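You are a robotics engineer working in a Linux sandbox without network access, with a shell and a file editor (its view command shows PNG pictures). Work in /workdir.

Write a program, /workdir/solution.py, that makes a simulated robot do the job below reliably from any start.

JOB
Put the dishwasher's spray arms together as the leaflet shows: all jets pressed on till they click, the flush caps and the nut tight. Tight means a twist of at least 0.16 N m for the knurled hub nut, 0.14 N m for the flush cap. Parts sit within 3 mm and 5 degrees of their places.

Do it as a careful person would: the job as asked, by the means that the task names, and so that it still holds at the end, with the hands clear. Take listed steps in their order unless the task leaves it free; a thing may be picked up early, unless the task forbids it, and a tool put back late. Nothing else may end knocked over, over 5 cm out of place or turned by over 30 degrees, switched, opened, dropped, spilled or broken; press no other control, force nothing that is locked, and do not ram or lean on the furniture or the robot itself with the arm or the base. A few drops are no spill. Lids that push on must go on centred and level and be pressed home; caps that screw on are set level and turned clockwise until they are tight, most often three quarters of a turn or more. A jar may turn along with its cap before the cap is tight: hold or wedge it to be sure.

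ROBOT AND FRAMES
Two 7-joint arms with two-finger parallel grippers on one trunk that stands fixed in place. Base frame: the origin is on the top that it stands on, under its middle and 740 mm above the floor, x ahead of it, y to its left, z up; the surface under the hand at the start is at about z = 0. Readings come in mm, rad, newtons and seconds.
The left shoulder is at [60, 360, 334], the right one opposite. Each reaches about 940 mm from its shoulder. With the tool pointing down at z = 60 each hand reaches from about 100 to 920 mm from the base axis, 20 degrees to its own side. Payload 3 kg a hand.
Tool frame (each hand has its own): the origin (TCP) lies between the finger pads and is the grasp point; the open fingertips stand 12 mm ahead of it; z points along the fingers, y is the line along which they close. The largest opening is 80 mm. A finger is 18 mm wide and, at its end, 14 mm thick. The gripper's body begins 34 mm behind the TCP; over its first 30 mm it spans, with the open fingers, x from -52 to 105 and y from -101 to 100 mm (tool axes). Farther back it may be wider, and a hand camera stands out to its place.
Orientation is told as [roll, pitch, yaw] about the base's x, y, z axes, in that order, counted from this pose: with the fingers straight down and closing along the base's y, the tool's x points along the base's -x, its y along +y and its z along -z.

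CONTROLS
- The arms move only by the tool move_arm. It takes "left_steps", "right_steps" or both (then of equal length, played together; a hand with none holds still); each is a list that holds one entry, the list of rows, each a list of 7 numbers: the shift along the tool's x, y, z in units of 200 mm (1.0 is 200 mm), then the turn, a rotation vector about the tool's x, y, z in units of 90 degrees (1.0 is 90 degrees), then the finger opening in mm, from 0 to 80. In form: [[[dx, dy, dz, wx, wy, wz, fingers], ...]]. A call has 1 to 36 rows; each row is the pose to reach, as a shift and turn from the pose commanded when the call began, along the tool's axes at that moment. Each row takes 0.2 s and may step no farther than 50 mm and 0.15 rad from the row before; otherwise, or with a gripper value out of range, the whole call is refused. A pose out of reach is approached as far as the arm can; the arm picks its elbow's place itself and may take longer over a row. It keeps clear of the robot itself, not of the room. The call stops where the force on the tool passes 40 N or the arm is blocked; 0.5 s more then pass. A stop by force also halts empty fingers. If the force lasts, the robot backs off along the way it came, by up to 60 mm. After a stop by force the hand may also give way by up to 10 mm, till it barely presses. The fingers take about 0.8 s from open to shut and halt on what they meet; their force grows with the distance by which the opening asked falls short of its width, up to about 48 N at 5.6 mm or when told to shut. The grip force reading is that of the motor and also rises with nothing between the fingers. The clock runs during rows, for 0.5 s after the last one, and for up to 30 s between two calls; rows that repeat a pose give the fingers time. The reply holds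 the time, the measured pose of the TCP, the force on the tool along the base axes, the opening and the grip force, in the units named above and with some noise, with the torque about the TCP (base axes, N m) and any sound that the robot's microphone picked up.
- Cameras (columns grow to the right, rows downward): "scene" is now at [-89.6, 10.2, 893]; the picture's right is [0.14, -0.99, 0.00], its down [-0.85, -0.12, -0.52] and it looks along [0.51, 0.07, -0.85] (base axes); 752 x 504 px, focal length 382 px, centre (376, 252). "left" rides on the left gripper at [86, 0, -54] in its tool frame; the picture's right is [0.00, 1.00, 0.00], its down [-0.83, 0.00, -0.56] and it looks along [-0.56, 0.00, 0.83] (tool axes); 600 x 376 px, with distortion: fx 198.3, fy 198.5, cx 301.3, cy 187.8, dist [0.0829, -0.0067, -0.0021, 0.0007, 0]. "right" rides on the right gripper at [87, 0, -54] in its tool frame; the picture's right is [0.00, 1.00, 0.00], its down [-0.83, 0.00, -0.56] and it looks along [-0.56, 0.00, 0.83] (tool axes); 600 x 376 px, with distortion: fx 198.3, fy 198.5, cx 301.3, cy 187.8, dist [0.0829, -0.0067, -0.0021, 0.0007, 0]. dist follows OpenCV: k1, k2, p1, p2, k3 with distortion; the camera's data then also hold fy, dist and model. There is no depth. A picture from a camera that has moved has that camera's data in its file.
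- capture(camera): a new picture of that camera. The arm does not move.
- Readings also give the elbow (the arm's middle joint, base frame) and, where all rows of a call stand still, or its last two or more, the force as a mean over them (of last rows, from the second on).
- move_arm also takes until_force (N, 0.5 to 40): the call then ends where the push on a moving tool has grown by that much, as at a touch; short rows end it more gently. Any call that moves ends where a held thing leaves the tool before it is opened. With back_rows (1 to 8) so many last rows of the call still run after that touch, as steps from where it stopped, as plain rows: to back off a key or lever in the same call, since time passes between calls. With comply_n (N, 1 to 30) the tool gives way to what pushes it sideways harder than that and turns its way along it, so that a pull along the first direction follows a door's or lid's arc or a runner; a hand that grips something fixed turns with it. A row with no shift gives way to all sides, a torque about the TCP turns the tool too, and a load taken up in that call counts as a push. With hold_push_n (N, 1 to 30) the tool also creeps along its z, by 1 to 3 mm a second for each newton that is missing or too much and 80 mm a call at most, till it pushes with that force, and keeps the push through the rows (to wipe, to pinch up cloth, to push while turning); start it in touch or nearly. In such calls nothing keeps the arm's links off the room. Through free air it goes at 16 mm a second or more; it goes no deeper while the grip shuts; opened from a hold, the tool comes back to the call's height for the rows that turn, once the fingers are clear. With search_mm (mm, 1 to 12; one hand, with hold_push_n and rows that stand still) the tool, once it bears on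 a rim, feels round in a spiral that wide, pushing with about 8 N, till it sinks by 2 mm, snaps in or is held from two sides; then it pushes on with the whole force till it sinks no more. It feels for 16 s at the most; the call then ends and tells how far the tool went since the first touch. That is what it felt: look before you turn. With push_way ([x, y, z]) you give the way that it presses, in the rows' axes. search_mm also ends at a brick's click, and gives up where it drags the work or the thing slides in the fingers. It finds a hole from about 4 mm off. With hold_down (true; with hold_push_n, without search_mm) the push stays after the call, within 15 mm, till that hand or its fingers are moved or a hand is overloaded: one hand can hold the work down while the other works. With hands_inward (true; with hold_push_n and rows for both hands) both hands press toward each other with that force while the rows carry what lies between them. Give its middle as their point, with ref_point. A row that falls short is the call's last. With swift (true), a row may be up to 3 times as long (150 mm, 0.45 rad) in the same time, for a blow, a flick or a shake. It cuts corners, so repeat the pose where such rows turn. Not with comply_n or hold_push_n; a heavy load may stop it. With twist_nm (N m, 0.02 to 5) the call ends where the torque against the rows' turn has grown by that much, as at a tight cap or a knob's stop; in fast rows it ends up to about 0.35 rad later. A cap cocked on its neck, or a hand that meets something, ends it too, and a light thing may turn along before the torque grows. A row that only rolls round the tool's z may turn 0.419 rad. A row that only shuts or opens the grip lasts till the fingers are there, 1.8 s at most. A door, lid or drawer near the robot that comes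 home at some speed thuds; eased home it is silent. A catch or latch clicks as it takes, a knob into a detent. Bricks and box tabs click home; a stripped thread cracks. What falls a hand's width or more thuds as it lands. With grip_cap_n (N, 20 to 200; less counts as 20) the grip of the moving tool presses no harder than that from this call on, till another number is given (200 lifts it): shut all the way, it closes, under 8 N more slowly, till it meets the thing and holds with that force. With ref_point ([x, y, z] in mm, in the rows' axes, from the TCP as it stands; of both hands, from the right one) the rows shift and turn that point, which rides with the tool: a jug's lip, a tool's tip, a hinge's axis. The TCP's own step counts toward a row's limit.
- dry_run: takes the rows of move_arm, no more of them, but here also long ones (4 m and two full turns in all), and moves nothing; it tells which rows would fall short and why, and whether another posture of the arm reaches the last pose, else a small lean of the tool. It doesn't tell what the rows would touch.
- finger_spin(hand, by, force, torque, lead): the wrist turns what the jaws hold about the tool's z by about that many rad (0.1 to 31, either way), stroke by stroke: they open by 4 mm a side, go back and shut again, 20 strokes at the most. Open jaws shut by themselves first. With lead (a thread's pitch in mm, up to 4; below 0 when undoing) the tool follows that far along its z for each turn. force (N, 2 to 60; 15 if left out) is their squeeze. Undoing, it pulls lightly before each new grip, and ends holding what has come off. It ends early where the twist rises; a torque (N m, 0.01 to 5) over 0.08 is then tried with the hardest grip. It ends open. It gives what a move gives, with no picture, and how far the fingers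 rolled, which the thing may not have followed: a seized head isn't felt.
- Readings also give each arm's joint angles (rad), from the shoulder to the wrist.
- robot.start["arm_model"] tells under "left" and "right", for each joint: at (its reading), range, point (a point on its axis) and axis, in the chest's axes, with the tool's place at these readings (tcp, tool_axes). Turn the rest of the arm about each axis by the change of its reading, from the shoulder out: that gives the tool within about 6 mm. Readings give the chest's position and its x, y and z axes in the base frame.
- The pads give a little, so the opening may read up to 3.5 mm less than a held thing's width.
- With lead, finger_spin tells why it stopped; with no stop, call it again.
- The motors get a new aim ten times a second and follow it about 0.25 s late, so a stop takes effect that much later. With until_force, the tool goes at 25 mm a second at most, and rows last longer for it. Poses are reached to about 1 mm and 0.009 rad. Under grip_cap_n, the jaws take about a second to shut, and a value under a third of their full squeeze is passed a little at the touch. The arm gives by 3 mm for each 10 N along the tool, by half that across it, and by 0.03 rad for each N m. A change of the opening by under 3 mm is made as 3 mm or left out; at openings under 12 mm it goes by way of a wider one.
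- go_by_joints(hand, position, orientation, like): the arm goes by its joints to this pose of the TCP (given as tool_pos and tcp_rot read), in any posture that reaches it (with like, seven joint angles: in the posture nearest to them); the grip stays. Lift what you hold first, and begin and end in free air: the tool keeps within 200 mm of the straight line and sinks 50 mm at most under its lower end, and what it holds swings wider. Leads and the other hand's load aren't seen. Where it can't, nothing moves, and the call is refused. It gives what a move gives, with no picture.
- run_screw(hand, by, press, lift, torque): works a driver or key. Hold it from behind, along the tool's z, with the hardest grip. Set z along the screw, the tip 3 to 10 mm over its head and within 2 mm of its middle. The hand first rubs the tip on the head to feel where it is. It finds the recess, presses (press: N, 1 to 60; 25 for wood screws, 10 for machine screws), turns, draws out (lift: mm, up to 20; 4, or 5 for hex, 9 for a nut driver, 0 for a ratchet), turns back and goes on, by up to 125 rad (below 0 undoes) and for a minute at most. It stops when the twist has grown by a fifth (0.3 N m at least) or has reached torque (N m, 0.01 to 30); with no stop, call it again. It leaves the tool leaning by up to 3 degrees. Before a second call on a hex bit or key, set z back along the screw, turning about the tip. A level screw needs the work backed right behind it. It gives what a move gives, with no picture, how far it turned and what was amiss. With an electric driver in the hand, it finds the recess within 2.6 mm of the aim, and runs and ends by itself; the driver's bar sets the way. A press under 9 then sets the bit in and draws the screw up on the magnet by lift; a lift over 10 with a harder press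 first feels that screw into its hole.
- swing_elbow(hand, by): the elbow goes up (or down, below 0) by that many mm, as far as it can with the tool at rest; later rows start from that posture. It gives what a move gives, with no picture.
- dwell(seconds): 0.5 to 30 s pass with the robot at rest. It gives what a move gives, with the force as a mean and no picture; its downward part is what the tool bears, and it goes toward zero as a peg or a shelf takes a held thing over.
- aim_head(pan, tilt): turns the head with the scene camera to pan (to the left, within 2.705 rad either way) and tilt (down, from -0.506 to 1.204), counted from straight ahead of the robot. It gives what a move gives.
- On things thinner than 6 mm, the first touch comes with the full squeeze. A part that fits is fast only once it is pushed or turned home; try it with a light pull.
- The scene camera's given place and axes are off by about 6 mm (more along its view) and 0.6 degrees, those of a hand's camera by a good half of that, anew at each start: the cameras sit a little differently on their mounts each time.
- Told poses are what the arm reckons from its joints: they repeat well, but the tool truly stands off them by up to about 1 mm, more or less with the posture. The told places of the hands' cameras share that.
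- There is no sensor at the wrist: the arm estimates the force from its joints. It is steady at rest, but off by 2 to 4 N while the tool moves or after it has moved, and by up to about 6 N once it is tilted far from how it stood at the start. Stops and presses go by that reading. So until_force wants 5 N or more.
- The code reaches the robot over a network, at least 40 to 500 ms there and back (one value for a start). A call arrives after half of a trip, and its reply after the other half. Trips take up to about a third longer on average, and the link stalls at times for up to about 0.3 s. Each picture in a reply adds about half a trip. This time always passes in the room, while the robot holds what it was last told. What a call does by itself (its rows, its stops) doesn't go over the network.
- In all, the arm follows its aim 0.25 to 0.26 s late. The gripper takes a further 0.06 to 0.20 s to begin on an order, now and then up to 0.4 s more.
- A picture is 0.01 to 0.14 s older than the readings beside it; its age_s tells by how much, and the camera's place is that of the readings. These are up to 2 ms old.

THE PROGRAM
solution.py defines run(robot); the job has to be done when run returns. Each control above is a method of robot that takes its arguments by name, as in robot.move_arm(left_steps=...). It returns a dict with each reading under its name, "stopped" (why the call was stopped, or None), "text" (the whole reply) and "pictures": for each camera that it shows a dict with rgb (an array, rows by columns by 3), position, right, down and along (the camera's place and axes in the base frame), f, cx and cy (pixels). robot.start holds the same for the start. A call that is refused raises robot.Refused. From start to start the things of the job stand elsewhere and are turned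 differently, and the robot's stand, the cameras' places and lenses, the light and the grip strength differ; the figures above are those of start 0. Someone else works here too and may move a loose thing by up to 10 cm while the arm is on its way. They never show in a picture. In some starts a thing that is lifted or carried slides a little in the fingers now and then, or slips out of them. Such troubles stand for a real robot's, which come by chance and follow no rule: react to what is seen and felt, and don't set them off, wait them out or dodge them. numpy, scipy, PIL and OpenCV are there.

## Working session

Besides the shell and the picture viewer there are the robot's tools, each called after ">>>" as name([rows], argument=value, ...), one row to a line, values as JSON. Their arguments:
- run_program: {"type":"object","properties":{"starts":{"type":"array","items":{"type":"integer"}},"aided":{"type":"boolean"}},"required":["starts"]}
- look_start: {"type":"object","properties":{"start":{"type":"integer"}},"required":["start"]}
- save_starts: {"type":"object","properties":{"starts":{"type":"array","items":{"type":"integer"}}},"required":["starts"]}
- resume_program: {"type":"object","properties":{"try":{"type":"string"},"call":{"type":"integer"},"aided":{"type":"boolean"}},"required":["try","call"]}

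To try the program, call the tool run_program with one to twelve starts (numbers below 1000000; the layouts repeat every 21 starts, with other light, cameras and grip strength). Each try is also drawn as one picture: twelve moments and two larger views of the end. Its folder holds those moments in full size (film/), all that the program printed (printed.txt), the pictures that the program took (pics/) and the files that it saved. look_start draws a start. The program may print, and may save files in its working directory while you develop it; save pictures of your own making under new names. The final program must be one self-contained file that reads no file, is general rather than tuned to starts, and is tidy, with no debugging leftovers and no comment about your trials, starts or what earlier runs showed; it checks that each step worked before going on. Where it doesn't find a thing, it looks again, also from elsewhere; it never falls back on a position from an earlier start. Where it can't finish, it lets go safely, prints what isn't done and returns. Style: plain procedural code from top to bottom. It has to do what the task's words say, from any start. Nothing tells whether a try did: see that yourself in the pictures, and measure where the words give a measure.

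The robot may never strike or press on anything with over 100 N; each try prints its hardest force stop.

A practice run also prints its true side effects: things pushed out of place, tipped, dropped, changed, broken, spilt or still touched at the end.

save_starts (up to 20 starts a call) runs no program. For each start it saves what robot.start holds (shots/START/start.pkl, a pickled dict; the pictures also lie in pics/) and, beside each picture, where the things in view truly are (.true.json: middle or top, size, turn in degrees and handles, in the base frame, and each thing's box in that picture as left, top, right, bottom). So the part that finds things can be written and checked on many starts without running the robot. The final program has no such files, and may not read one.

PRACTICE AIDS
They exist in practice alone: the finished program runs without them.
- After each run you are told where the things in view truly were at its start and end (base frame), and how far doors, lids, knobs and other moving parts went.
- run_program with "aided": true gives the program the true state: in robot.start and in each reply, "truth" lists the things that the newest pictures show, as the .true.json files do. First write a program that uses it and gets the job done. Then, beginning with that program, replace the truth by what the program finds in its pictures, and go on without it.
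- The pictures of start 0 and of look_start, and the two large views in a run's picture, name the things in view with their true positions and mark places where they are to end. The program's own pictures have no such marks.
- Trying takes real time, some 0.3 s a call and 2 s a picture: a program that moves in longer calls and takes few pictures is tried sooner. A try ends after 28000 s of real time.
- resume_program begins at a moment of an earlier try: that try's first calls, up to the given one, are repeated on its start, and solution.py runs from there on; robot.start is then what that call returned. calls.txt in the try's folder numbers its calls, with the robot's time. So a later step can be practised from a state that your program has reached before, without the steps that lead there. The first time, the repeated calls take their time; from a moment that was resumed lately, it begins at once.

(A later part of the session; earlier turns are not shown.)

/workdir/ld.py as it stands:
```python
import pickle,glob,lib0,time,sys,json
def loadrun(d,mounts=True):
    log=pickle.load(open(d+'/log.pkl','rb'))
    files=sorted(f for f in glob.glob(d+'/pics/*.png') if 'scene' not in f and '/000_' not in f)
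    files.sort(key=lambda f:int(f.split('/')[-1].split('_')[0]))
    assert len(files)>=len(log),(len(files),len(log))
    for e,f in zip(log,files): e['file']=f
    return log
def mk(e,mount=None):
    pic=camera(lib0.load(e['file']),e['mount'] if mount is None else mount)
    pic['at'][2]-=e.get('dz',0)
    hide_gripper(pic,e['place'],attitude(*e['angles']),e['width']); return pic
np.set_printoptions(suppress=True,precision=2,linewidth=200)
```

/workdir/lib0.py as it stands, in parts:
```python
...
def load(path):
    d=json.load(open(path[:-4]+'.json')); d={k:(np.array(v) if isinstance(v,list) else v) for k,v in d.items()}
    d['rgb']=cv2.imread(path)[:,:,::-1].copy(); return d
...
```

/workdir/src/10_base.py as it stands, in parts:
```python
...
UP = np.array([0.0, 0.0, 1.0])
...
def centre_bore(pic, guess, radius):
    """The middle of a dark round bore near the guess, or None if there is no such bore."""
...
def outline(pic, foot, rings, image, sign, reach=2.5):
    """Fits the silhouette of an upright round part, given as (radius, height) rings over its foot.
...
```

View /workdir/v/a.png

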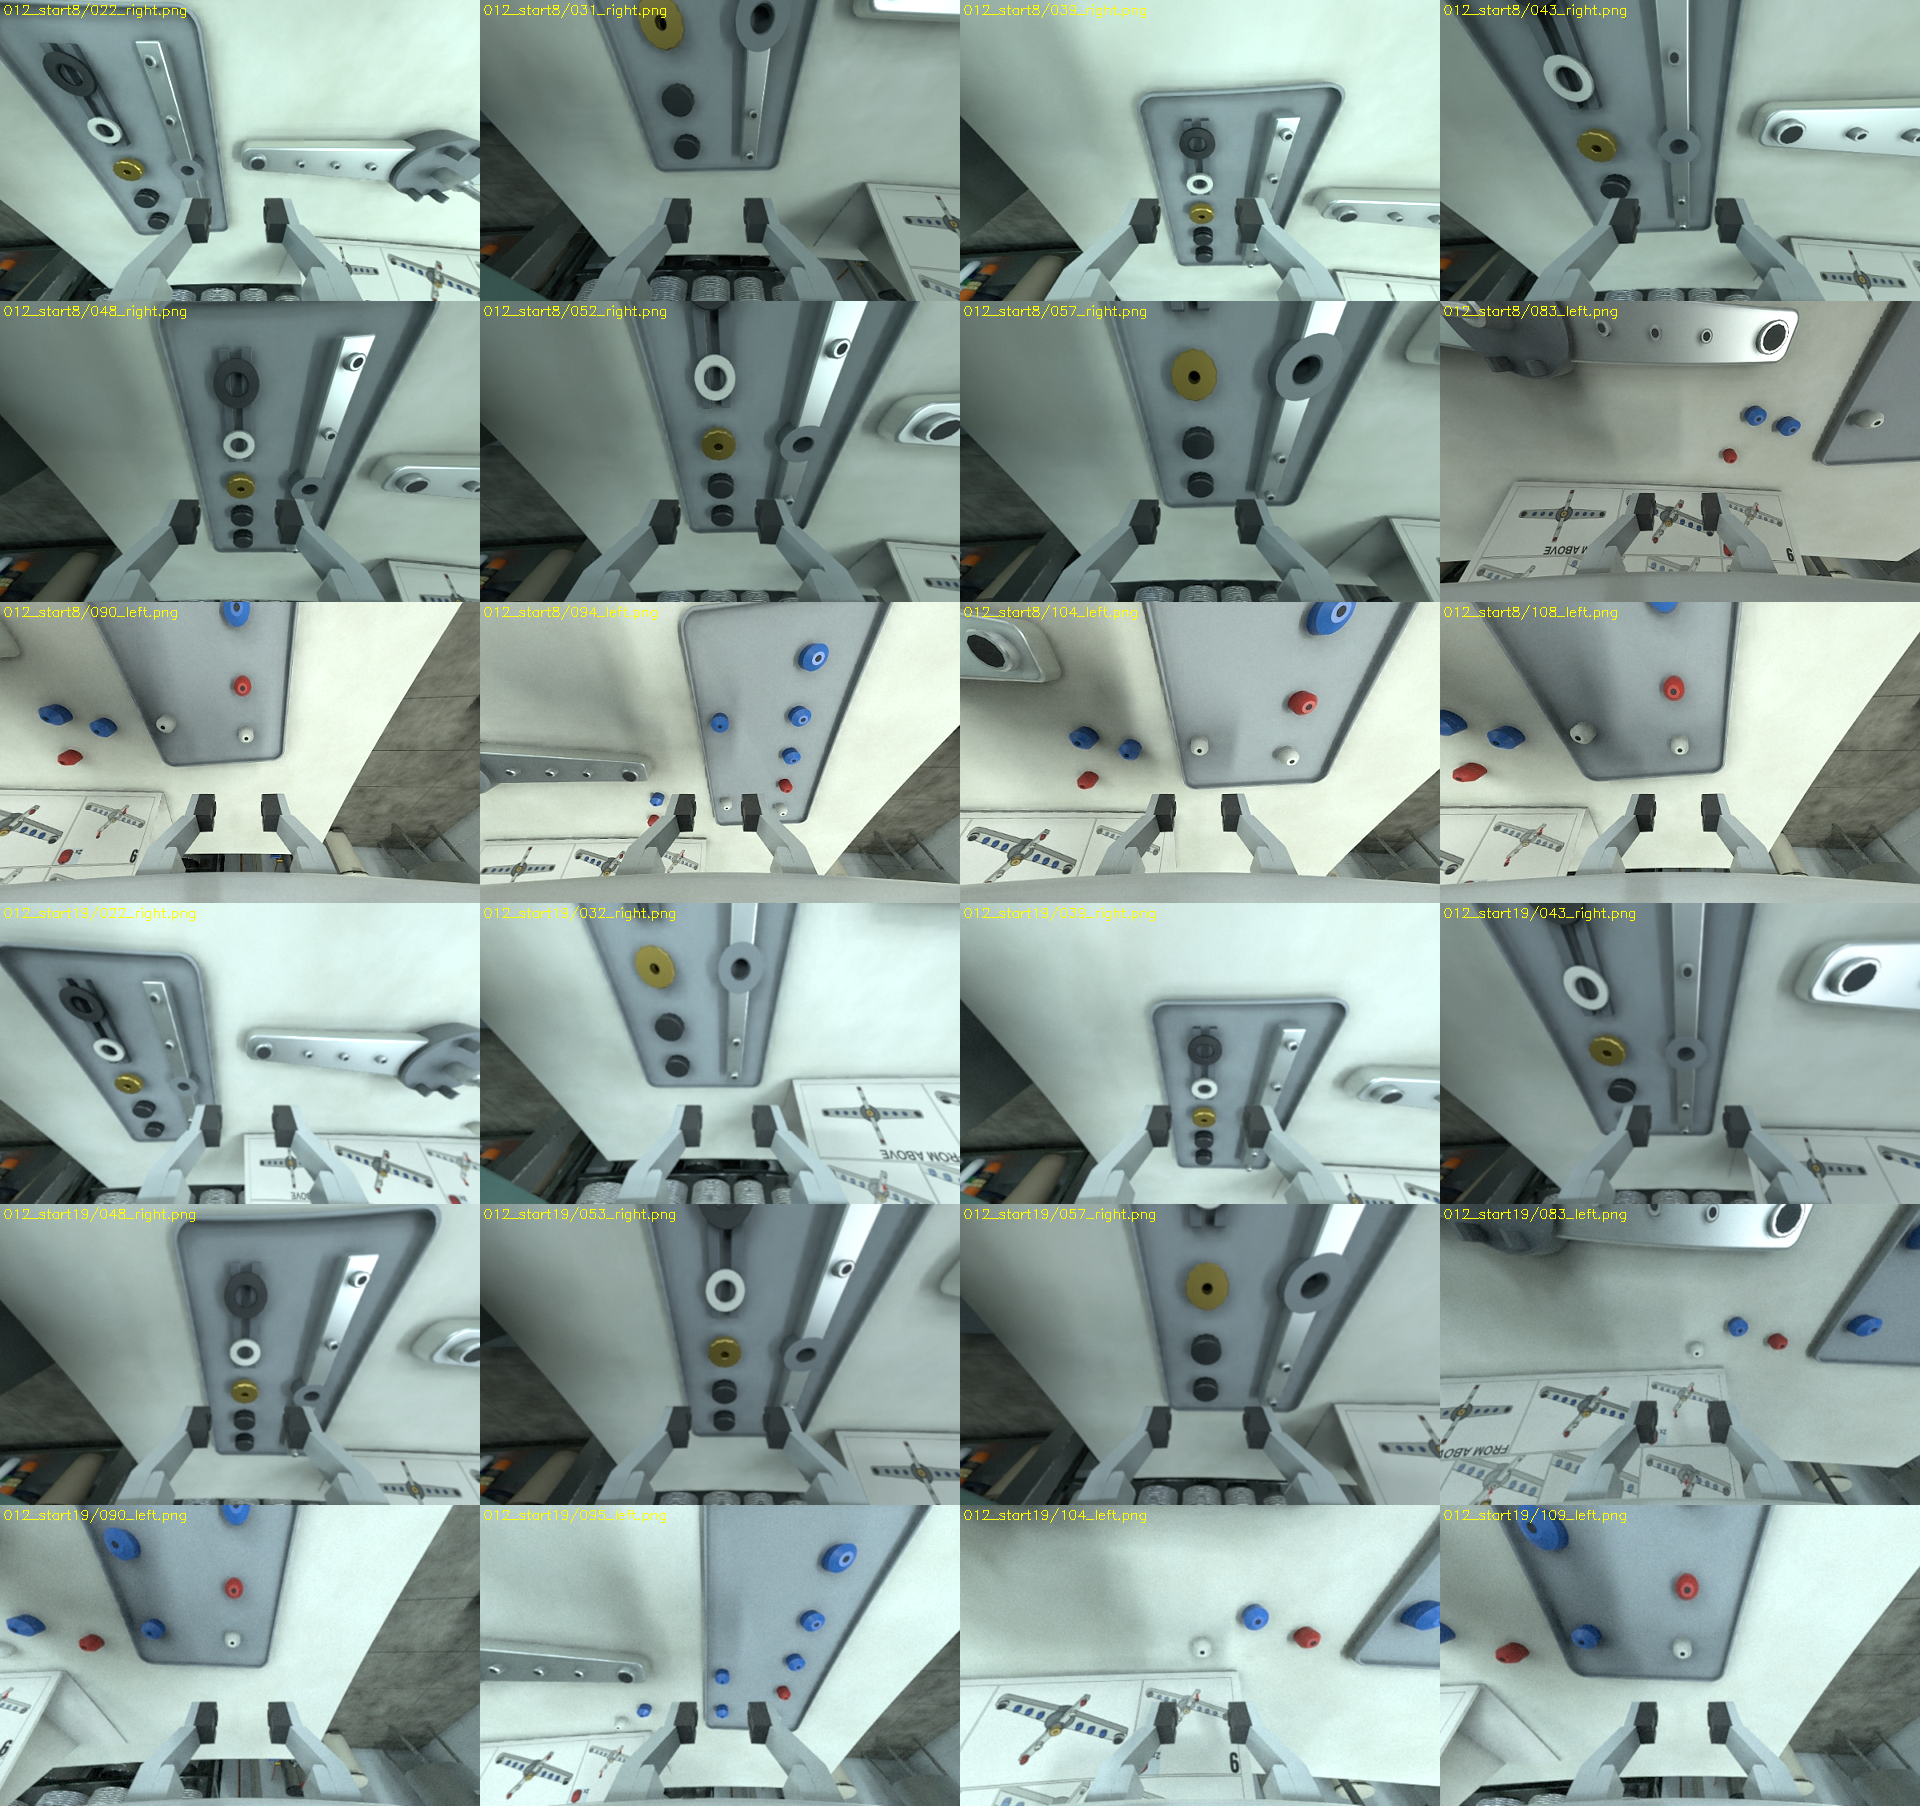

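```bash
cd /workdir; cat > t3.py <<'EOF'
exec(open('src/10_base.py').read()); exec(open('ld.py').read())
SHAPES={"blue jet":((10.5,0),(10.5,11),(4.5,17)),"red jet":((9,0),(9,11),(4.5,17)),"white jet":((9,0),(9,11),(4.5,17)),
 "flush cap":((16,0),(16,6),(15,13),(14,14)),"hub seal":((17.6,0),(17.6,4)),"bearing washer":((15,0),(15,4)),"hub nut":((16.8,0),(16.8,14))}
NAMES={"blue jet":"blue wash jet","red jet":"red rinse jet","white jet":"white rinse jet","flush cap":"flush cap","hub seal":"hub seal","bearing washer":"bearing washer","hub nut":"knurled hub nut"}
MIX={"blue jet":(-1,0,1),"red jet":(1,-0.5,-0.5),"hub nut":(0.5,0.5,-1),"flush cap":(-1/3,)*3,"hub seal":(-1/3,)*3,"bearing washer":(1/3,)*3,"white jet":(1/3,)*3}
def feat(rgb,kind): return (np.log(rgb+8)@np.array(MIX[kind],np.float32))
if __name__=='__main__':
  res={}
  for s in (3,8,12,15,16,19):
    log=loadrun(f'runs/012_start{s}')
    T=json.load(open(f'shots/{s}/pics/000_scene.true.json'))['things']
    for e in log:
        if e['tag']=='cal': continue
        pic=mk(e)
        for kind,nm in NAMES.items():
            for t in T:
                if t['name']!=nm: continue
                foot=np.array([*t['centre'][:2],t['foot_top_z'][0]])
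                d=foot-pic['at']
                if not(0<d[0]<170 and abs(d[1])<130): continue
                f,sh=outline(pic,foot,SHAPES[kind],feat(pic['rgb'],kind),-1,3)
                b=centre_bore(pic,f+17*UP if kind!='white jet' else foot+17*UP,2.3) if 'jet' in kind else None
                res.setdefault(kind,[]).append((s,*(f-foot)[:2],sh,*((b-f)[:2] if b is not None else (np.nan,np.nan)),*d[:2]))
  for k,v in res.items():
    v=np.array(v); print(k,len(v),'err mean',v[:,1:3].mean(0),'sd',v[:,1:3].std(0),'share pct',np.percentile(v[:,3],[0,5,25,50]),'dot rate',np.mean(~np.isnan(v[:,4])).round(2),'dot-outline',np.nanmean(v[:,4:6],0) if 'jet' in k else '',np.nanstd(v[:,4:6],0) if 'jet' in k else '')
EOF
python3 t3.py
```

```text
hub seal 36 err mean [0.53 0.25] sd [0.91 1.01] share pct [0.82 0.86 0.9  0.92] dot rate 0.0 dot-outline  
bearing washer 54 err mean [0.75 0.13] sd [1.01 1.06] share pct [0.57 0.69 0.92 0.97] dot rate 0.0 dot-outline  
hub nut 61 err mean [ 0.38 -0.03] sd [0.68 0.9 ] share pct [0.   0.   0.19 0.44] dot rate 0.0 dot-outline  
flush cap 90 err mean [0.95 0.01] sd [1.15 1.04] share pct [0.43 0.53 0.79 0.96] dot rate 0.0 dot-outline  
blue jet 110 err mean [-0.2   0.73] sd [1.21 0.53] share pct [0.51 0.76 0.9  0.96] dot rate 0.99 dot-outline [-0.18 -0.04] [0.15 0.3 ]
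white jet 58 err mean [0.16 0.88] sd [1.15 0.74] share pct [0.15 0.29 0.47 0.57] dot rate 0.88 dot-outline [-0.49 -0.08] [0.52 0.72]
red jet 25 err mean [-0.22  0.7 ] sd [1.01 0.64] share pct [0.82 0.82 0.93 0.97] dot rate 1.0 dot-outline [-0.01 -0.12] [0.17 0.11]
```

```bash
cd /workdir; ls; ls runs; cat src/10_base.py
```

```text
cal0_left6.npy
cal0_left9.npy
cal0_right6.npy
cal0_right9.npy
geo1.py
geo2.py
geo3.py
ld.py
leaf.py
leafpos.py
lib0.py
mont.py
motion0.py
pics
pr.sh
runs
shots
solution.py
src
start0
t1.py
t2.py
t3.py
v
002_start0
003_start0
004_start0
005_start0
006_start0
007_start0
008_start0
009_start0
010_start0
011_start0
012_start12
012_start15
012_start16
012_start19
012_start3
012_start8
"""Assembles the dishwasher's spray arms in the order of the leaflet.

Lengths are in mm, angles in rad, places in the robot's base frame.
"""
import itertools

import cv2
import numpy as np
from scipy.ndimage import gaussian_filter1d, map_coordinates
from scipy.optimize import least_squares
from scipy.spatial.transform import Rotation

HANDS = ("left", "right")
SIDE = {"left": 1, "right": -1}
OTHER = {"left": "right", "right": "left"}
UP = np.array([0.0, 0.0, 1.0])
TOOL_DOWN = np.diag([-1.0, 1.0, -1.0])
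TIP = 12.0

WASH_NIPPLES = (-154, -112, -70, 70, 112, 154)
NECKS = (-208, 208)
NIPPLE_TOP, NECK_TOP, BAR_TOP = 27.5, 28.5, 20.0
JET_HEIGHT = 17.0

state = {}


# ---------------------------------------------------------------- geometry

def unit(angle):
    return np.array([np.cos(angle), np.sin(angle), 0.0])


def at_height(point, z):
    return np.array([point[0], point[1], z], float)


def apart(a, b):
    return float(np.hypot(a[0] - b[0], a[1] - b[1]))


def wrap(angle, period=2 * np.pi):
    return (angle + period / 2) % period - period / 2


def attitude(yaw=0.0, pitch=0.0, roll=0.0):
    return Rotation.from_euler("xyz", [roll, pitch, yaw]).as_matrix() @ TOOL_DOWN


def along_arm(arm, s, z=0.0):
    return at_height(arm, z) + s * unit(arm[2])


# ---------------------------------------------------------------- cameras

def camera(raw, correction):
    """A picture with its camera's pose, corrected for how the camera sits on its mount."""
    axes = np.array([raw["right"], raw["down"], raw["along"]], float)
    return {"raw": raw, "rgb": raw["rgb"].astype(np.float32),
            "at": np.asarray(raw["position"], float) + correction[:3] @ axes,
            "axes": Rotation.from_rotvec(correction[3:6] / 1000).as_matrix() @ axes,
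            "lens": np.array([[raw["f"], 0, raw["cx"]], [0, raw.get("fy", raw["f"]), raw["cy"]], [0, 0, 1.0]]),
            "dist": np.asarray(raw.get("dist", np.zeros(5)), float),
            "seen": np.ones(raw["rgb"].shape[:2], np.float32)}


def project(pic, points):
    local = (np.asarray(points, float) - pic["at"]) @ pic["axes"].T
    depth = np.maximum(local[..., 2], 1e-3)
    x, y = local[..., 0] / depth, local[..., 1] / depth
    r2 = np.minimum(x * x + y * y, 6.0)
    k1, k2, p1, p2, k3 = pic["dist"]
    gain = 1 + r2 * (k1 + r2 * (k2 + r2 * k3))
    u = x * gain + 2 * p1 * x * y + p2 * (r2 + 2 * x * x)
    v = y * gain + p1 * (r2 + 2 * y * y) + 2 * p2 * x * y
    lens = pic["lens"]
    return np.stack([lens[0, 0] * u + lens[0, 2], lens[1, 1] * v + lens[1, 2]], -1)


def to_height(pic, points, z):
    """Slides points along their lines of sight to the height z."""
    sight = np.asarray(points, float) - pic["at"]
    return pic["at"] + sight * ((z - pic["at"][2]) / sight[..., 2:])


def hide_gripper(pic, pos, rot, width):
    """Marks the fingers and the gripper's body as not seen."""
    seen = pic["seen"]
    for side in (-1, 1):
        for sections in (((13, 10, -2, 15), (-9, 10, -2, 15)), ((-7, 10, 6, 16), (-36, 12, 14, 32))):
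            corners = [[x, side * (width / 2 + y), z] for z, half, *ys in sections for x in (-half, half) for y in ys]
            hull = cv2.convexHull(project(pic, pos + np.array(corners) @ rot.T).round().astype(np.int32))
            cv2.fillConvexPoly(seen, hull, 0)
    seen[int(project(pic, pos + rot @ [0, 0, -28])[1]):] = 0


def sample(pic, image, points):
    """The image's values at points in space; NaN where they are not seen."""
    uv = project(pic, points)
    where = [uv[..., 1], uv[..., 0]]
    values = map_coordinates(image, where, order=1, mode="nearest")
    return np.where(map_coordinates(pic["seen"], where, order=1) > 0.99, values, np.nan)


def top_view(pic, centre, z, half, step):
    """The picture redrawn on the level plane at z: colours, where it is seen, and each pixel's place."""
    x, y = (middle + np.arange(-reach, reach + step / 2, step) for middle, reach in zip(centre, np.broadcast_to(half, 2)))
    places = np.stack(np.broadcast_arrays(x[:, None], y[None, :], float(z)), -1)
    uv = project(pic, places).astype(np.float32)
    rgb = cv2.remap(pic["rgb"], uv, None, cv2.INTER_LINEAR, borderMode=cv2.BORDER_REPLICATE)
    return rgb, cv2.remap(pic["seen"], uv, None, cv2.INTER_LINEAR) > 0.99, places


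def mean_over(image, zone):
    """The mean over that zone around every pixel."""
    return cv2.filter2D(image, -1, (zone / zone.sum()).astype(np.float32), borderType=cv2.BORDER_REPLICATE)


def ring_mean(image, step, inner, outer, sector=None):
    """The mean over a ring, or over one eighth of it, around every pixel."""
    ticks = np.arange(-int(outer / step + 1), int(outer / step + 1) + 1) * step
    x, y = np.meshgrid(ticks, ticks, indexing="ij")
    kernel = (np.hypot(x, y) >= inner) & (np.hypot(x, y) <= outer)
    if sector is not None:
        kernel &= np.abs(wrap(np.arctan2(y, x) - sector * np.pi / 4)) <= np.pi / 7
    return mean_over(image, kernel)


def peaks(score, places, least, spacing, most=40):
    """The places and values of the score's local maxima, best first."""
    size = 2 * int(spacing) + 1
    rows, cols = np.nonzero((score >= cv2.dilate(score, np.ones((size, size), np.uint8))) & (score > least))
    order = np.argsort(-score[rows, cols])[:most]
    return [(places[rows[k], cols[k]].copy(), float(score[rows[k], cols[k]])) for k in order]


def centre_bore(pic, guess, radius):
    """The middle of a dark round bore near the guess, or None if there is no such bore."""
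    image = pic["rgb"].max(2)
    rays = np.array([unit(a) for a in np.arange(32) * np.pi / 16])
    steps = np.arange(max(0.0, radius - 3), radius + 2.3, 0.05)
    centre = np.array(guess, float)
    for _ in range(3):
        profile = sample(pic, image, centre + rays[:, None] * steps[:, None])
        if np.isnan(profile).any():
            return None
        dark, bright = np.median(profile[:, 0]), np.percentile(profile.max(1), 15)
        lit = profile > (dark + bright) / 2
        found = lit.any(1)
        if bright < 1.15 * dark + 4 or found.sum() < 26:
            return None
        terms, edge = np.c_[rays[found, :2], np.ones(found.sum())], steps[lit.argmax(1)][found]
        fit = np.linalg.lstsq(terms, edge, rcond=None)[0]
        centre[:2] += fit[:2]
    round_enough = np.std(terms @ fit - edge) < 0.2 + 0.05 * radius
    return centre if round_enough and abs(fit[2] - radius) < 0.9 + 0.05 * radius else None


def find_bores(pic, centre, z, half, radius):
    """All dark round bores of that radius on the plane at z, within half of the centre."""
    step = max(0.6, radius / 5)
    rgb, seen, places = top_view(pic, centre, z, np.add(half, radius + 3), step)
    light = np.log(rgb.max(2) + 8)
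    rim = np.min([ring_mean(light, step, radius + 0.3, radius + 2.2, k) for k in range(8)], axis=0)
    score = (rim - ring_mean(light, step, 0, 0.65 * radius)) * seen
    bores = [centre_bore(pic, place, radius) for place, _ in peaks(score, places, 0.1, 2 * radius / step)]
    return [bore for bore in bores if bore is not None]


def outline(pic, foot, rings, image, sign, reach=2.5):
    """Fits the silhouette of an upright round part, given as (radius, height) rings over its foot.

    sign is 1 where the image brightens outward and -1 where it darkens. Returns the fitted foot
    and the share of the outline that was found.
    """
    rays = np.array([unit(a) for a in np.arange(72) * np.pi / 36])
    foot, share = np.array(foot, float), 0.0
    for width in (reach, max(1.5, reach / 2), 1.3):
        top = foot[2] + max(h for _, h in rings)
        rims = np.array([to_height(pic, foot + h * UP + r * rays, top) for r, h in rings])
        rim = rims[np.argmax(np.sum(rims * rays, -1), 0), np.arange(len(rays))]
        steps = np.arange(-width - 1, width + 1.01, 0.1)
        profile = sample(pic, image, rim[:, None] + rays[:, None] * steps[:, None])
        slope = sign * gaussian_filter1d(np.nan_to_num(profile), 4, axis=1, order=1, mode="nearest")[:, 10:-10] * 10
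        best = slope.argmax(1)
        good = ~np.isnan(profile).any(1) & (slope.max(1) > 0.04) & (best > 0) & (best < slope.shape[1] - 1)
        if good.sum() < 10:
            return foot, 0.0
        terms, edge = np.c_[rays[good, :2], np.ones(good.sum())], steps[10:-10][best[good]]
        fit = least_squares(lambda p: np.r_[terms @ p - edge, 0.6 * p[2]], np.zeros(3), loss="soft_l1", f_scale=0.15)
        foot[:2] += fit.x[:2]
        share = np.sum(np.abs(fit.fun[:-1]) < 0.6) / len(rays)
    return foot, share


def match_row(pic, marks, guess, reach, stretch=0.015):
    """Finds a bar by its bores. marks are (distance along the bar, height, radius).

    Returns its pose (x, y, heading) and the pairs of mark and seen place, or None.
    """
    length = max(abs(s) for s, _, _ in marks)
    half = np.minimum(reach + length * (abs(unit(guess[2])[:2]) + 0.1), 270)
    found = {kind: find_bores(pic, guess, kind[0], half, kind[1]) for kind in {mark[1:] for mark in marks}}
    pairs = [(k, bore) for k, mark in enumerate(marks) for bore in found[mark[1:]]
             if apart(bore, along_arm(guess, mark[0])) < reach + 0.5 * abs(mark[0]) * min(1, reach / 100)]
    index = np.array([k for k, _ in pairs], int)
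    s = np.array([marks[k][0] for k in index], float)
    seen = np.array([complex(bore[0], bore[1]) for _, bore in pairs])
    best, best_rank = None, None
    for i, j in itertools.combinations(range(len(pairs)), 2):
        if s[i] == s[j]:
            continue
        axis = (seen[j] - seen[i]) / (s[j] - s[i])
        middle = seen[i] - s[i] * axis
        shift = abs(middle - complex(guess[0], guess[1]))
        if abs(abs(axis) - 1) > stretch + 0.8 / abs(s[j] - s[i]) or abs(wrap(np.angle(axis) - guess[2])) > np.pi / 2 or shift > reach:
            continue
        fits = np.abs(middle + s * axis - seen) < 1.2 + 25 * stretch
        rank = (len(set(index[fits])), -shift)
        if best is None or rank > best_rank:
            best, best_rank = fits, rank
    if best is None or best_rank[0] < 3:
        return None
    axis = np.sum((s[best] - s[best].mean()) * seen[best])
    axis /= abs(axis)
    middle = np.mean(seen[best] - s[best] * axis)
    pose = np.array([middle.real, middle.imag, guess[2] + wrap(np.angle(axis) - guess[2])])
    return pose, [(marks[k], bore) for (k, bore), fit in zip(pairs, best) if fit]


def spot_wash_arm(pic):
    """The rough pose of the wash arm, a dark tapered bar with a darker hub, in a picture of the whole table."""
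    rgb, seen, places = top_view(pic, (450, 0), 15, (300, 500), 4)
    light = np.log(rgb.mean(2) + 8)
    light[~seen] = np.percentile(light[seen], 70)
    x, y = np.meshgrid(*[np.arange(-240, 241, 4)] * 2, indexing="ij")
    best, pose = -1.0, None
    for heading in np.radians(np.arange(30, 151, 3)):
        s, t = abs(x * np.cos(heading) + y * np.sin(heading)), abs(y * np.cos(heading) - x * np.sin(heading))
        zone = (s < 238) & (t < 62) & ((s > 25) | (t < 42))
        shade = np.where(np.hypot(s, t) < 42, -1.6, -1.0 * ((s < 228) & (t < 33 - s / 17)))
        shade = (shade - shade[zone].mean()) * zone
        spread = np.maximum(mean_over(light ** 2, zone) - mean_over(light, zone) ** 2, 0) + 0.01
        score = cv2.filter2D(light, -1, shade / zone.sum()) / np.sqrt(spread * np.mean(shade[zone] ** 2))
        if score.max() > best:
            best, pose = score.max(), np.r_[places[np.unravel_index(score.argmax(), score.shape)][:2], heading]
    return pose


def solve_mount(views, arm):
    """The camera's offset on its mount that best explains several views of the wash arm's bores."""
    def misfit(p):
        errors = [p[:3] / 60, p[3:6] / 100, p[9:] / 15]
        for pic, pairs in views:
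            model = [along_arm(p[6:9], s, z + p[9]) for (s, z, _), _ in pairs]
            errors.append((project(camera_pose(pic, p), model) - project(pic, [bore for _, bore in pairs])).ravel())
        return np.concatenate(errors)

    fit = least_squares(misfit, np.r_[np.zeros(6), arm, 0.0], loss="soft_l1", f_scale=0.3, x_scale=[1] * 8 + [0.01, 1])
    return fit.x[:6], fit.x[6:9], fit.x[9], np.percentile(np.abs(fit.fun[7:]), 85)


def camera_pose(pic, correction):
    return dict(pic, at=pic["at"] + correction[:3] @ pic["axes"],
                axes=Rotation.from_rotvec(correction[3:6] / 1000).as_matrix() @ pic["axes"])
```

```bash
cd /workdir; cat src/20_motion.py; cat src/dbg.py; cat src/log.py; cat ld.py; cat t3.py; cat pr.sh
```

```text
# ---------------------------------------------------------------- moving

def note(reply):
    state["reply"] = reply
    return reply


def tool(hand):
    """The hand's measured place and its angles (yaw, pitch, roll)."""
    return np.array(state["reply"][hand + "_tool_pos"], float), np.array(state["reply"][hand + "_tcp_rot"][::-1], float)


def opening(hand):
    return state["reply"][hand + "_gripper_width"]


def push(hand):
    return state["reply"][hand + "_wrist_force"][2]


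def send(robot, hand, rows, **options):
    """Plays rows of (shift, turn) in the tool's axes at the opening last asked for."""
    steps = [[*(np.asarray(shift) / 200).tolist(), *(np.asarray(turn) / (np.pi / 2)).tolist(), float(state[hand]["width"])]
             for shift, turn in rows]
    return note(robot.move_arm(**{hand + "_steps": [steps]}, **options))


def stay(robot, hand, count=1, **options):
    return send(robot, hand, [(np.zeros(3), np.zeros(3))] * count, **options)


def fingers(robot, hand, width, **options):
    state[hand]["width"] = width
    return stay(robot, hand, **options)


def follow(robot, hand, path, stride=45.0, **options):
    """Moves in straight lines through the poses (place, angles) of the path."""
    poses = [tool(hand)]
    for place, angles in path:
        (start, turned), place, angles = poses[-1], np.asarray(place, float), np.asarray(angles, float)
        count = max(1, int(np.ceil(max(np.linalg.norm(place - start) / stride, np.abs(angles - turned).sum() / 0.14))))
        poses += [(start + (place - start) * k / count, turned + (angles - turned) * k / count) for k in range(1, count + 1)]
    for first in range(1, len(poses), 34):
        place, angles = tool(hand)
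        axes = attitude(*angles)
        rows = [(axes.T @ (p - place), Rotation.from_matrix(axes.T @ attitude(*a)).as_rotvec()) for p, a in poses[first:first + 34]]
        reply = send(robot, hand, rows, **options)
        if reply["stopped"]:
            break
    return reply


def go(robot, hand, place, angles, **options):
    return follow(robot, hand, [(place, angles)], **options)


def settle(robot, hand, place, angles, within=0.4, tries=4):
    """Goes to a pose and corrects what the joints' friction leaves over."""
    for _ in range(tries):
        go(robot, hand, place, angles)
        error = tool(hand)[0] - place
        if np.hypot(error[0], error[1]) < within and abs(error[2]) < 2 * within:
            break


def look(robot, hand):
    """A new picture of the hand's camera."""
    pic = camera(robot.capture(camera=hand)["pictures"][hand], state[hand]["mount"])
    place, angles = tool(hand)
    hide_gripper(pic, place, attitude(*angles), opening(hand))
    return pic

KNOWN={'text','t','chest position','chest axes','head pan, tilt','pictures','truth'}
np.set_printoptions(suppress=True,precision=2,linewidth=200)
def show(tag,h):
    r=state['reply']; extra={k:v for k,v in r.items() if k not in KNOWN and not k.startswith(('left','right','stopped in')) and v is not None}
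    print(f"{tag:10s} t={r['t']} {h[0]} p={r[h+'_tool_pos']} r={r[h+'_tcp_rot']} F={r[h+'_wrist_force']} T={r[h+'_torque']} w={r[h+'_gripper_width']} gf={r[h+'_gripper_force']}",extra)
def truth(robot,h,names):
    r=robot.capture(camera=h)
    print('    ',' | '.join(f"{t['name']} {t['centre']} {t['yaw']} tilt {t['tilt']} {t['foot_top_z']}" for t in r.get('truth',[]) if any(n in t['name'] for n in names)))
    return r.get('truth',[])
def init0(robot):
    note(robot.start)
    state['left']={'width':80,'mount':np.array([0.55,-0.35,-6.8,4.0,-2.8,-3.2])}
    state['right']={'width':80,'mount':np.array([-3.4,-0.2,-6.7,-4.8,-1,8.3])}
MARKS=[(s,NIPPLE_TOP,2.8) for s in WASH_NIPPLES]+[(s,NECK_TOP,7.9) for s in NECKS]
def A(yaw=0,pitch=0,roll=0): return np.radians([yaw,pitch,roll])
def grey(pic): return np.log(pic['rgb'].mean(2)+8)
def xpick(robot,h,foot,rings,sign,tip,width,yaw=0,**kw):
    state[h]['width']=width
    p=tool(h)[0]
    follow(robot,h,[(at_height(p,110),tool(h)[1]),(at_height(foot,110),A(yaw)),(at_height(foot,foot[2]+80),A(yaw))])
    pic=look(robot,h); f,sh=outline(pic,foot,rings,grey(pic),sign); print('outline',f,sh)
    settle(robot,h,f+(tip+TIP)*UP,A(yaw)); show('at',h)
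    off=tool(h)[0]-f
    fingers(robot,h,0,**kw); show('shut',h); look(robot,h)
    go(robot,h,at_height(f,110),A(yaw)); look(robot,h)
    return off
def xarm(robot,h,s,yaw=0,z=100):
    arm=state.get('arm',np.array([481.5,113,np.radians(92.3)]))
    follow(robot,h,[(at_height(tool(h)[0],110),tool(h)[1]),(along_arm(arm,s,110),A(yaw)),(along_arm(arm,s,z),A(yaw))])
    m=match_row(look(robot,h),MARKS,arm,15) or (arm,[]); print('arm',m[0],np.degrees(m[0][2]),len(m[1])); state['arm']=m[0]
    return m[0]
def xjet(robot,h,foot,yaw=0):
    state[h]['width']=32
    follow(robot,h,[(at_height(tool(h)[0],110),tool(h)[1]),(at_height(foot,110),A(yaw)),(at_height(foot,foot[2]+80),A(yaw))])
    pic=look(robot,h); b=find_bores(pic,foot,foot[2]+17,8,2.3); print('dot',b); f=b[0]-17*UP
    settle(robot,h,f+(2.5+TIP)*UP,A(yaw)); off=tool(h)[0]-f
    fingers(robot,h,0); show('shut',h)
    go(robot,h,at_height(f,110),A(yaw))
    return off
def xhold(robot,h,s):
    arm=xarm(robot,h,s*0.9,yaw=-88 if s>0 else 92)
    state[h]['width']=54
    a=A(np.degrees(arm[2])-(180 if s>0 else 0))
    go(robot,h,along_arm(arm,s,60),a); settle(robot,h,along_arm(arm,s,14.5),a); fingers(robot,h,0); show('hold',h)
def xover(robot,h,s,off):
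    arm=state['arm']; n=at_height(arm,55.5)+s*unit(arm[2]-np.pi/2)
    go(robot,h,at_height(n,125),A())
    b=find_bores(look(robot,h),n,55.5,8,2.8); print('nipple',b,n); n=b[0]
    settle(robot,h,n+[off[0],0,off[2]+2],A()); show('over',h)

import pickle as _pickle
LOG=[]
def look(robot, hand):
    r=robot.capture(camera=hand)
    pic = camera(r["pictures"][hand], state[hand]["mount"])
    place, angles = tool(hand)
    hide_gripper(pic, place, attitude(*angles), opening(hand))
    LOG.append(dict(hand=hand,place=place,angles=angles,width=opening(hand),mount=state[hand]['mount'].copy(),tag=state.get('tag'),truth=r.get('truth'),t=state['reply']['t']))
    _pickle.dump(LOG,open('log.pkl','wb'))
    state['truth']=r.get('truth')
    return pic
import pickle,glob,lib0,time,sys,json
def loadrun(d,mounts=True):
    log=pickle.load(open(d+'/log.pkl','rb'))
    files=sorted(f for f in glob.glob(d+'/pics/*.png') if 'scene' not in f and '/000_' not in f)
    files.sort(key=lambda f:int(f.split('/')[-1].split('_')[0]))
    assert len(files)>=len(log),(len(files),len(log))
    for e,f in zip(log,files): e['file']=f
    return log
def mk(e,mount=None):
    pic=camera(lib0.load(e['file']),e['mount'] if mount is None else mount)
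    pic['at'][2]-=e.get('dz',0)
    hide_gripper(pic,e['place'],attitude(*e['angles']),e['width']); return pic
np.set_printoptions(suppress=True,precision=2,linewidth=200)
exec(open('src/10_base.py').read()); exec(open('ld.py').read())
SHAPES={"blue jet":((10.5,0),(10.5,11),(4.5,17)),"red jet":((9,0),(9,11),(4.5,17)),"white jet":((9,0),(9,11),(4.5,17)),
 "flush cap":((16,0),(16,6),(15,13),(14,14)),"hub seal":((17.6,0),(17.6,4)),"bearing washer":((15,0),(15,4)),"hub nut":((16.8,0),(16.8,14))}
NAMES={"blue jet":"blue wash jet","red jet":"red rinse jet","white jet":"white rinse jet","flush cap":"flush cap","hub seal":"hub seal","bearing washer":"bearing washer","hub nut":"knurled hub nut"}
MIX={"blue jet":(-1,0,1),"red jet":(1,-0.5,-0.5),"hub nut":(0.5,0.5,-1),"flush cap":(-1/3,)*3,"hub seal":(-1/3,)*3,"bearing washer":(1/3,)*3,"white jet":(1/3,)*3}
def feat(rgb,kind): return (np.log(rgb+8)@np.array(MIX[kind],np.float32))
if __name__=='__main__':
  res={}
  for s in (3,8,12,15,16,19):
    log=loadrun(f'runs/012_start{s}')
    T=json.load(open(f'shots/{s}/pics/000_scene.true.json'))['things']
    for e in log:
        if e['tag']=='cal': continue
        pic=mk(e)
        for kind,nm in NAMES.items():
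            for t in T:
                if t['name']!=nm: continue
                foot=np.array([*t['centre'][:2],t['foot_top_z'][0]])
                d=foot-pic['at']
                if not(0<d[0]<170 and abs(d[1])<130): continue
                f,sh=outline(pic,foot,SHAPES[kind],feat(pic['rgb'],kind),-1,3)
                b=centre_bore(pic,f+17*UP if kind!='white jet' else foot+17*UP,2.3) if 'jet' in kind else None
                res.setdefault(kind,[]).append((s,*(f-foot)[:2],sh,*((b-f)[:2] if b is not None else (np.nan,np.nan)),*d[:2]))
  for k,v in res.items():
    v=np.array(v); print(k,len(v),'err mean',v[:,1:3].mean(0),'sd',v[:,1:3].std(0),'share pct',np.percentile(v[:,3],[0,5,25,50]),'dot rate',np.mean(~np.isnan(v[:,4])).round(2),'dot-outline',np.nanmean(v[:,4:6],0) if 'jet' in k else '',np.nanstd(v[:,4:6],0) if 'jet' in k else '')
#!/bin/bash
grep -vE '^(left_|right_|chest|head pan|t: |left joints|right joints)' "$1/printed.txt" | sed -E "s/'stopped in row [0-9]+ \([a-z]+ hand\)': '[^']*'//; s/; the commanded pose is now the measured one//g" | cut -c1-${2:-260}
```

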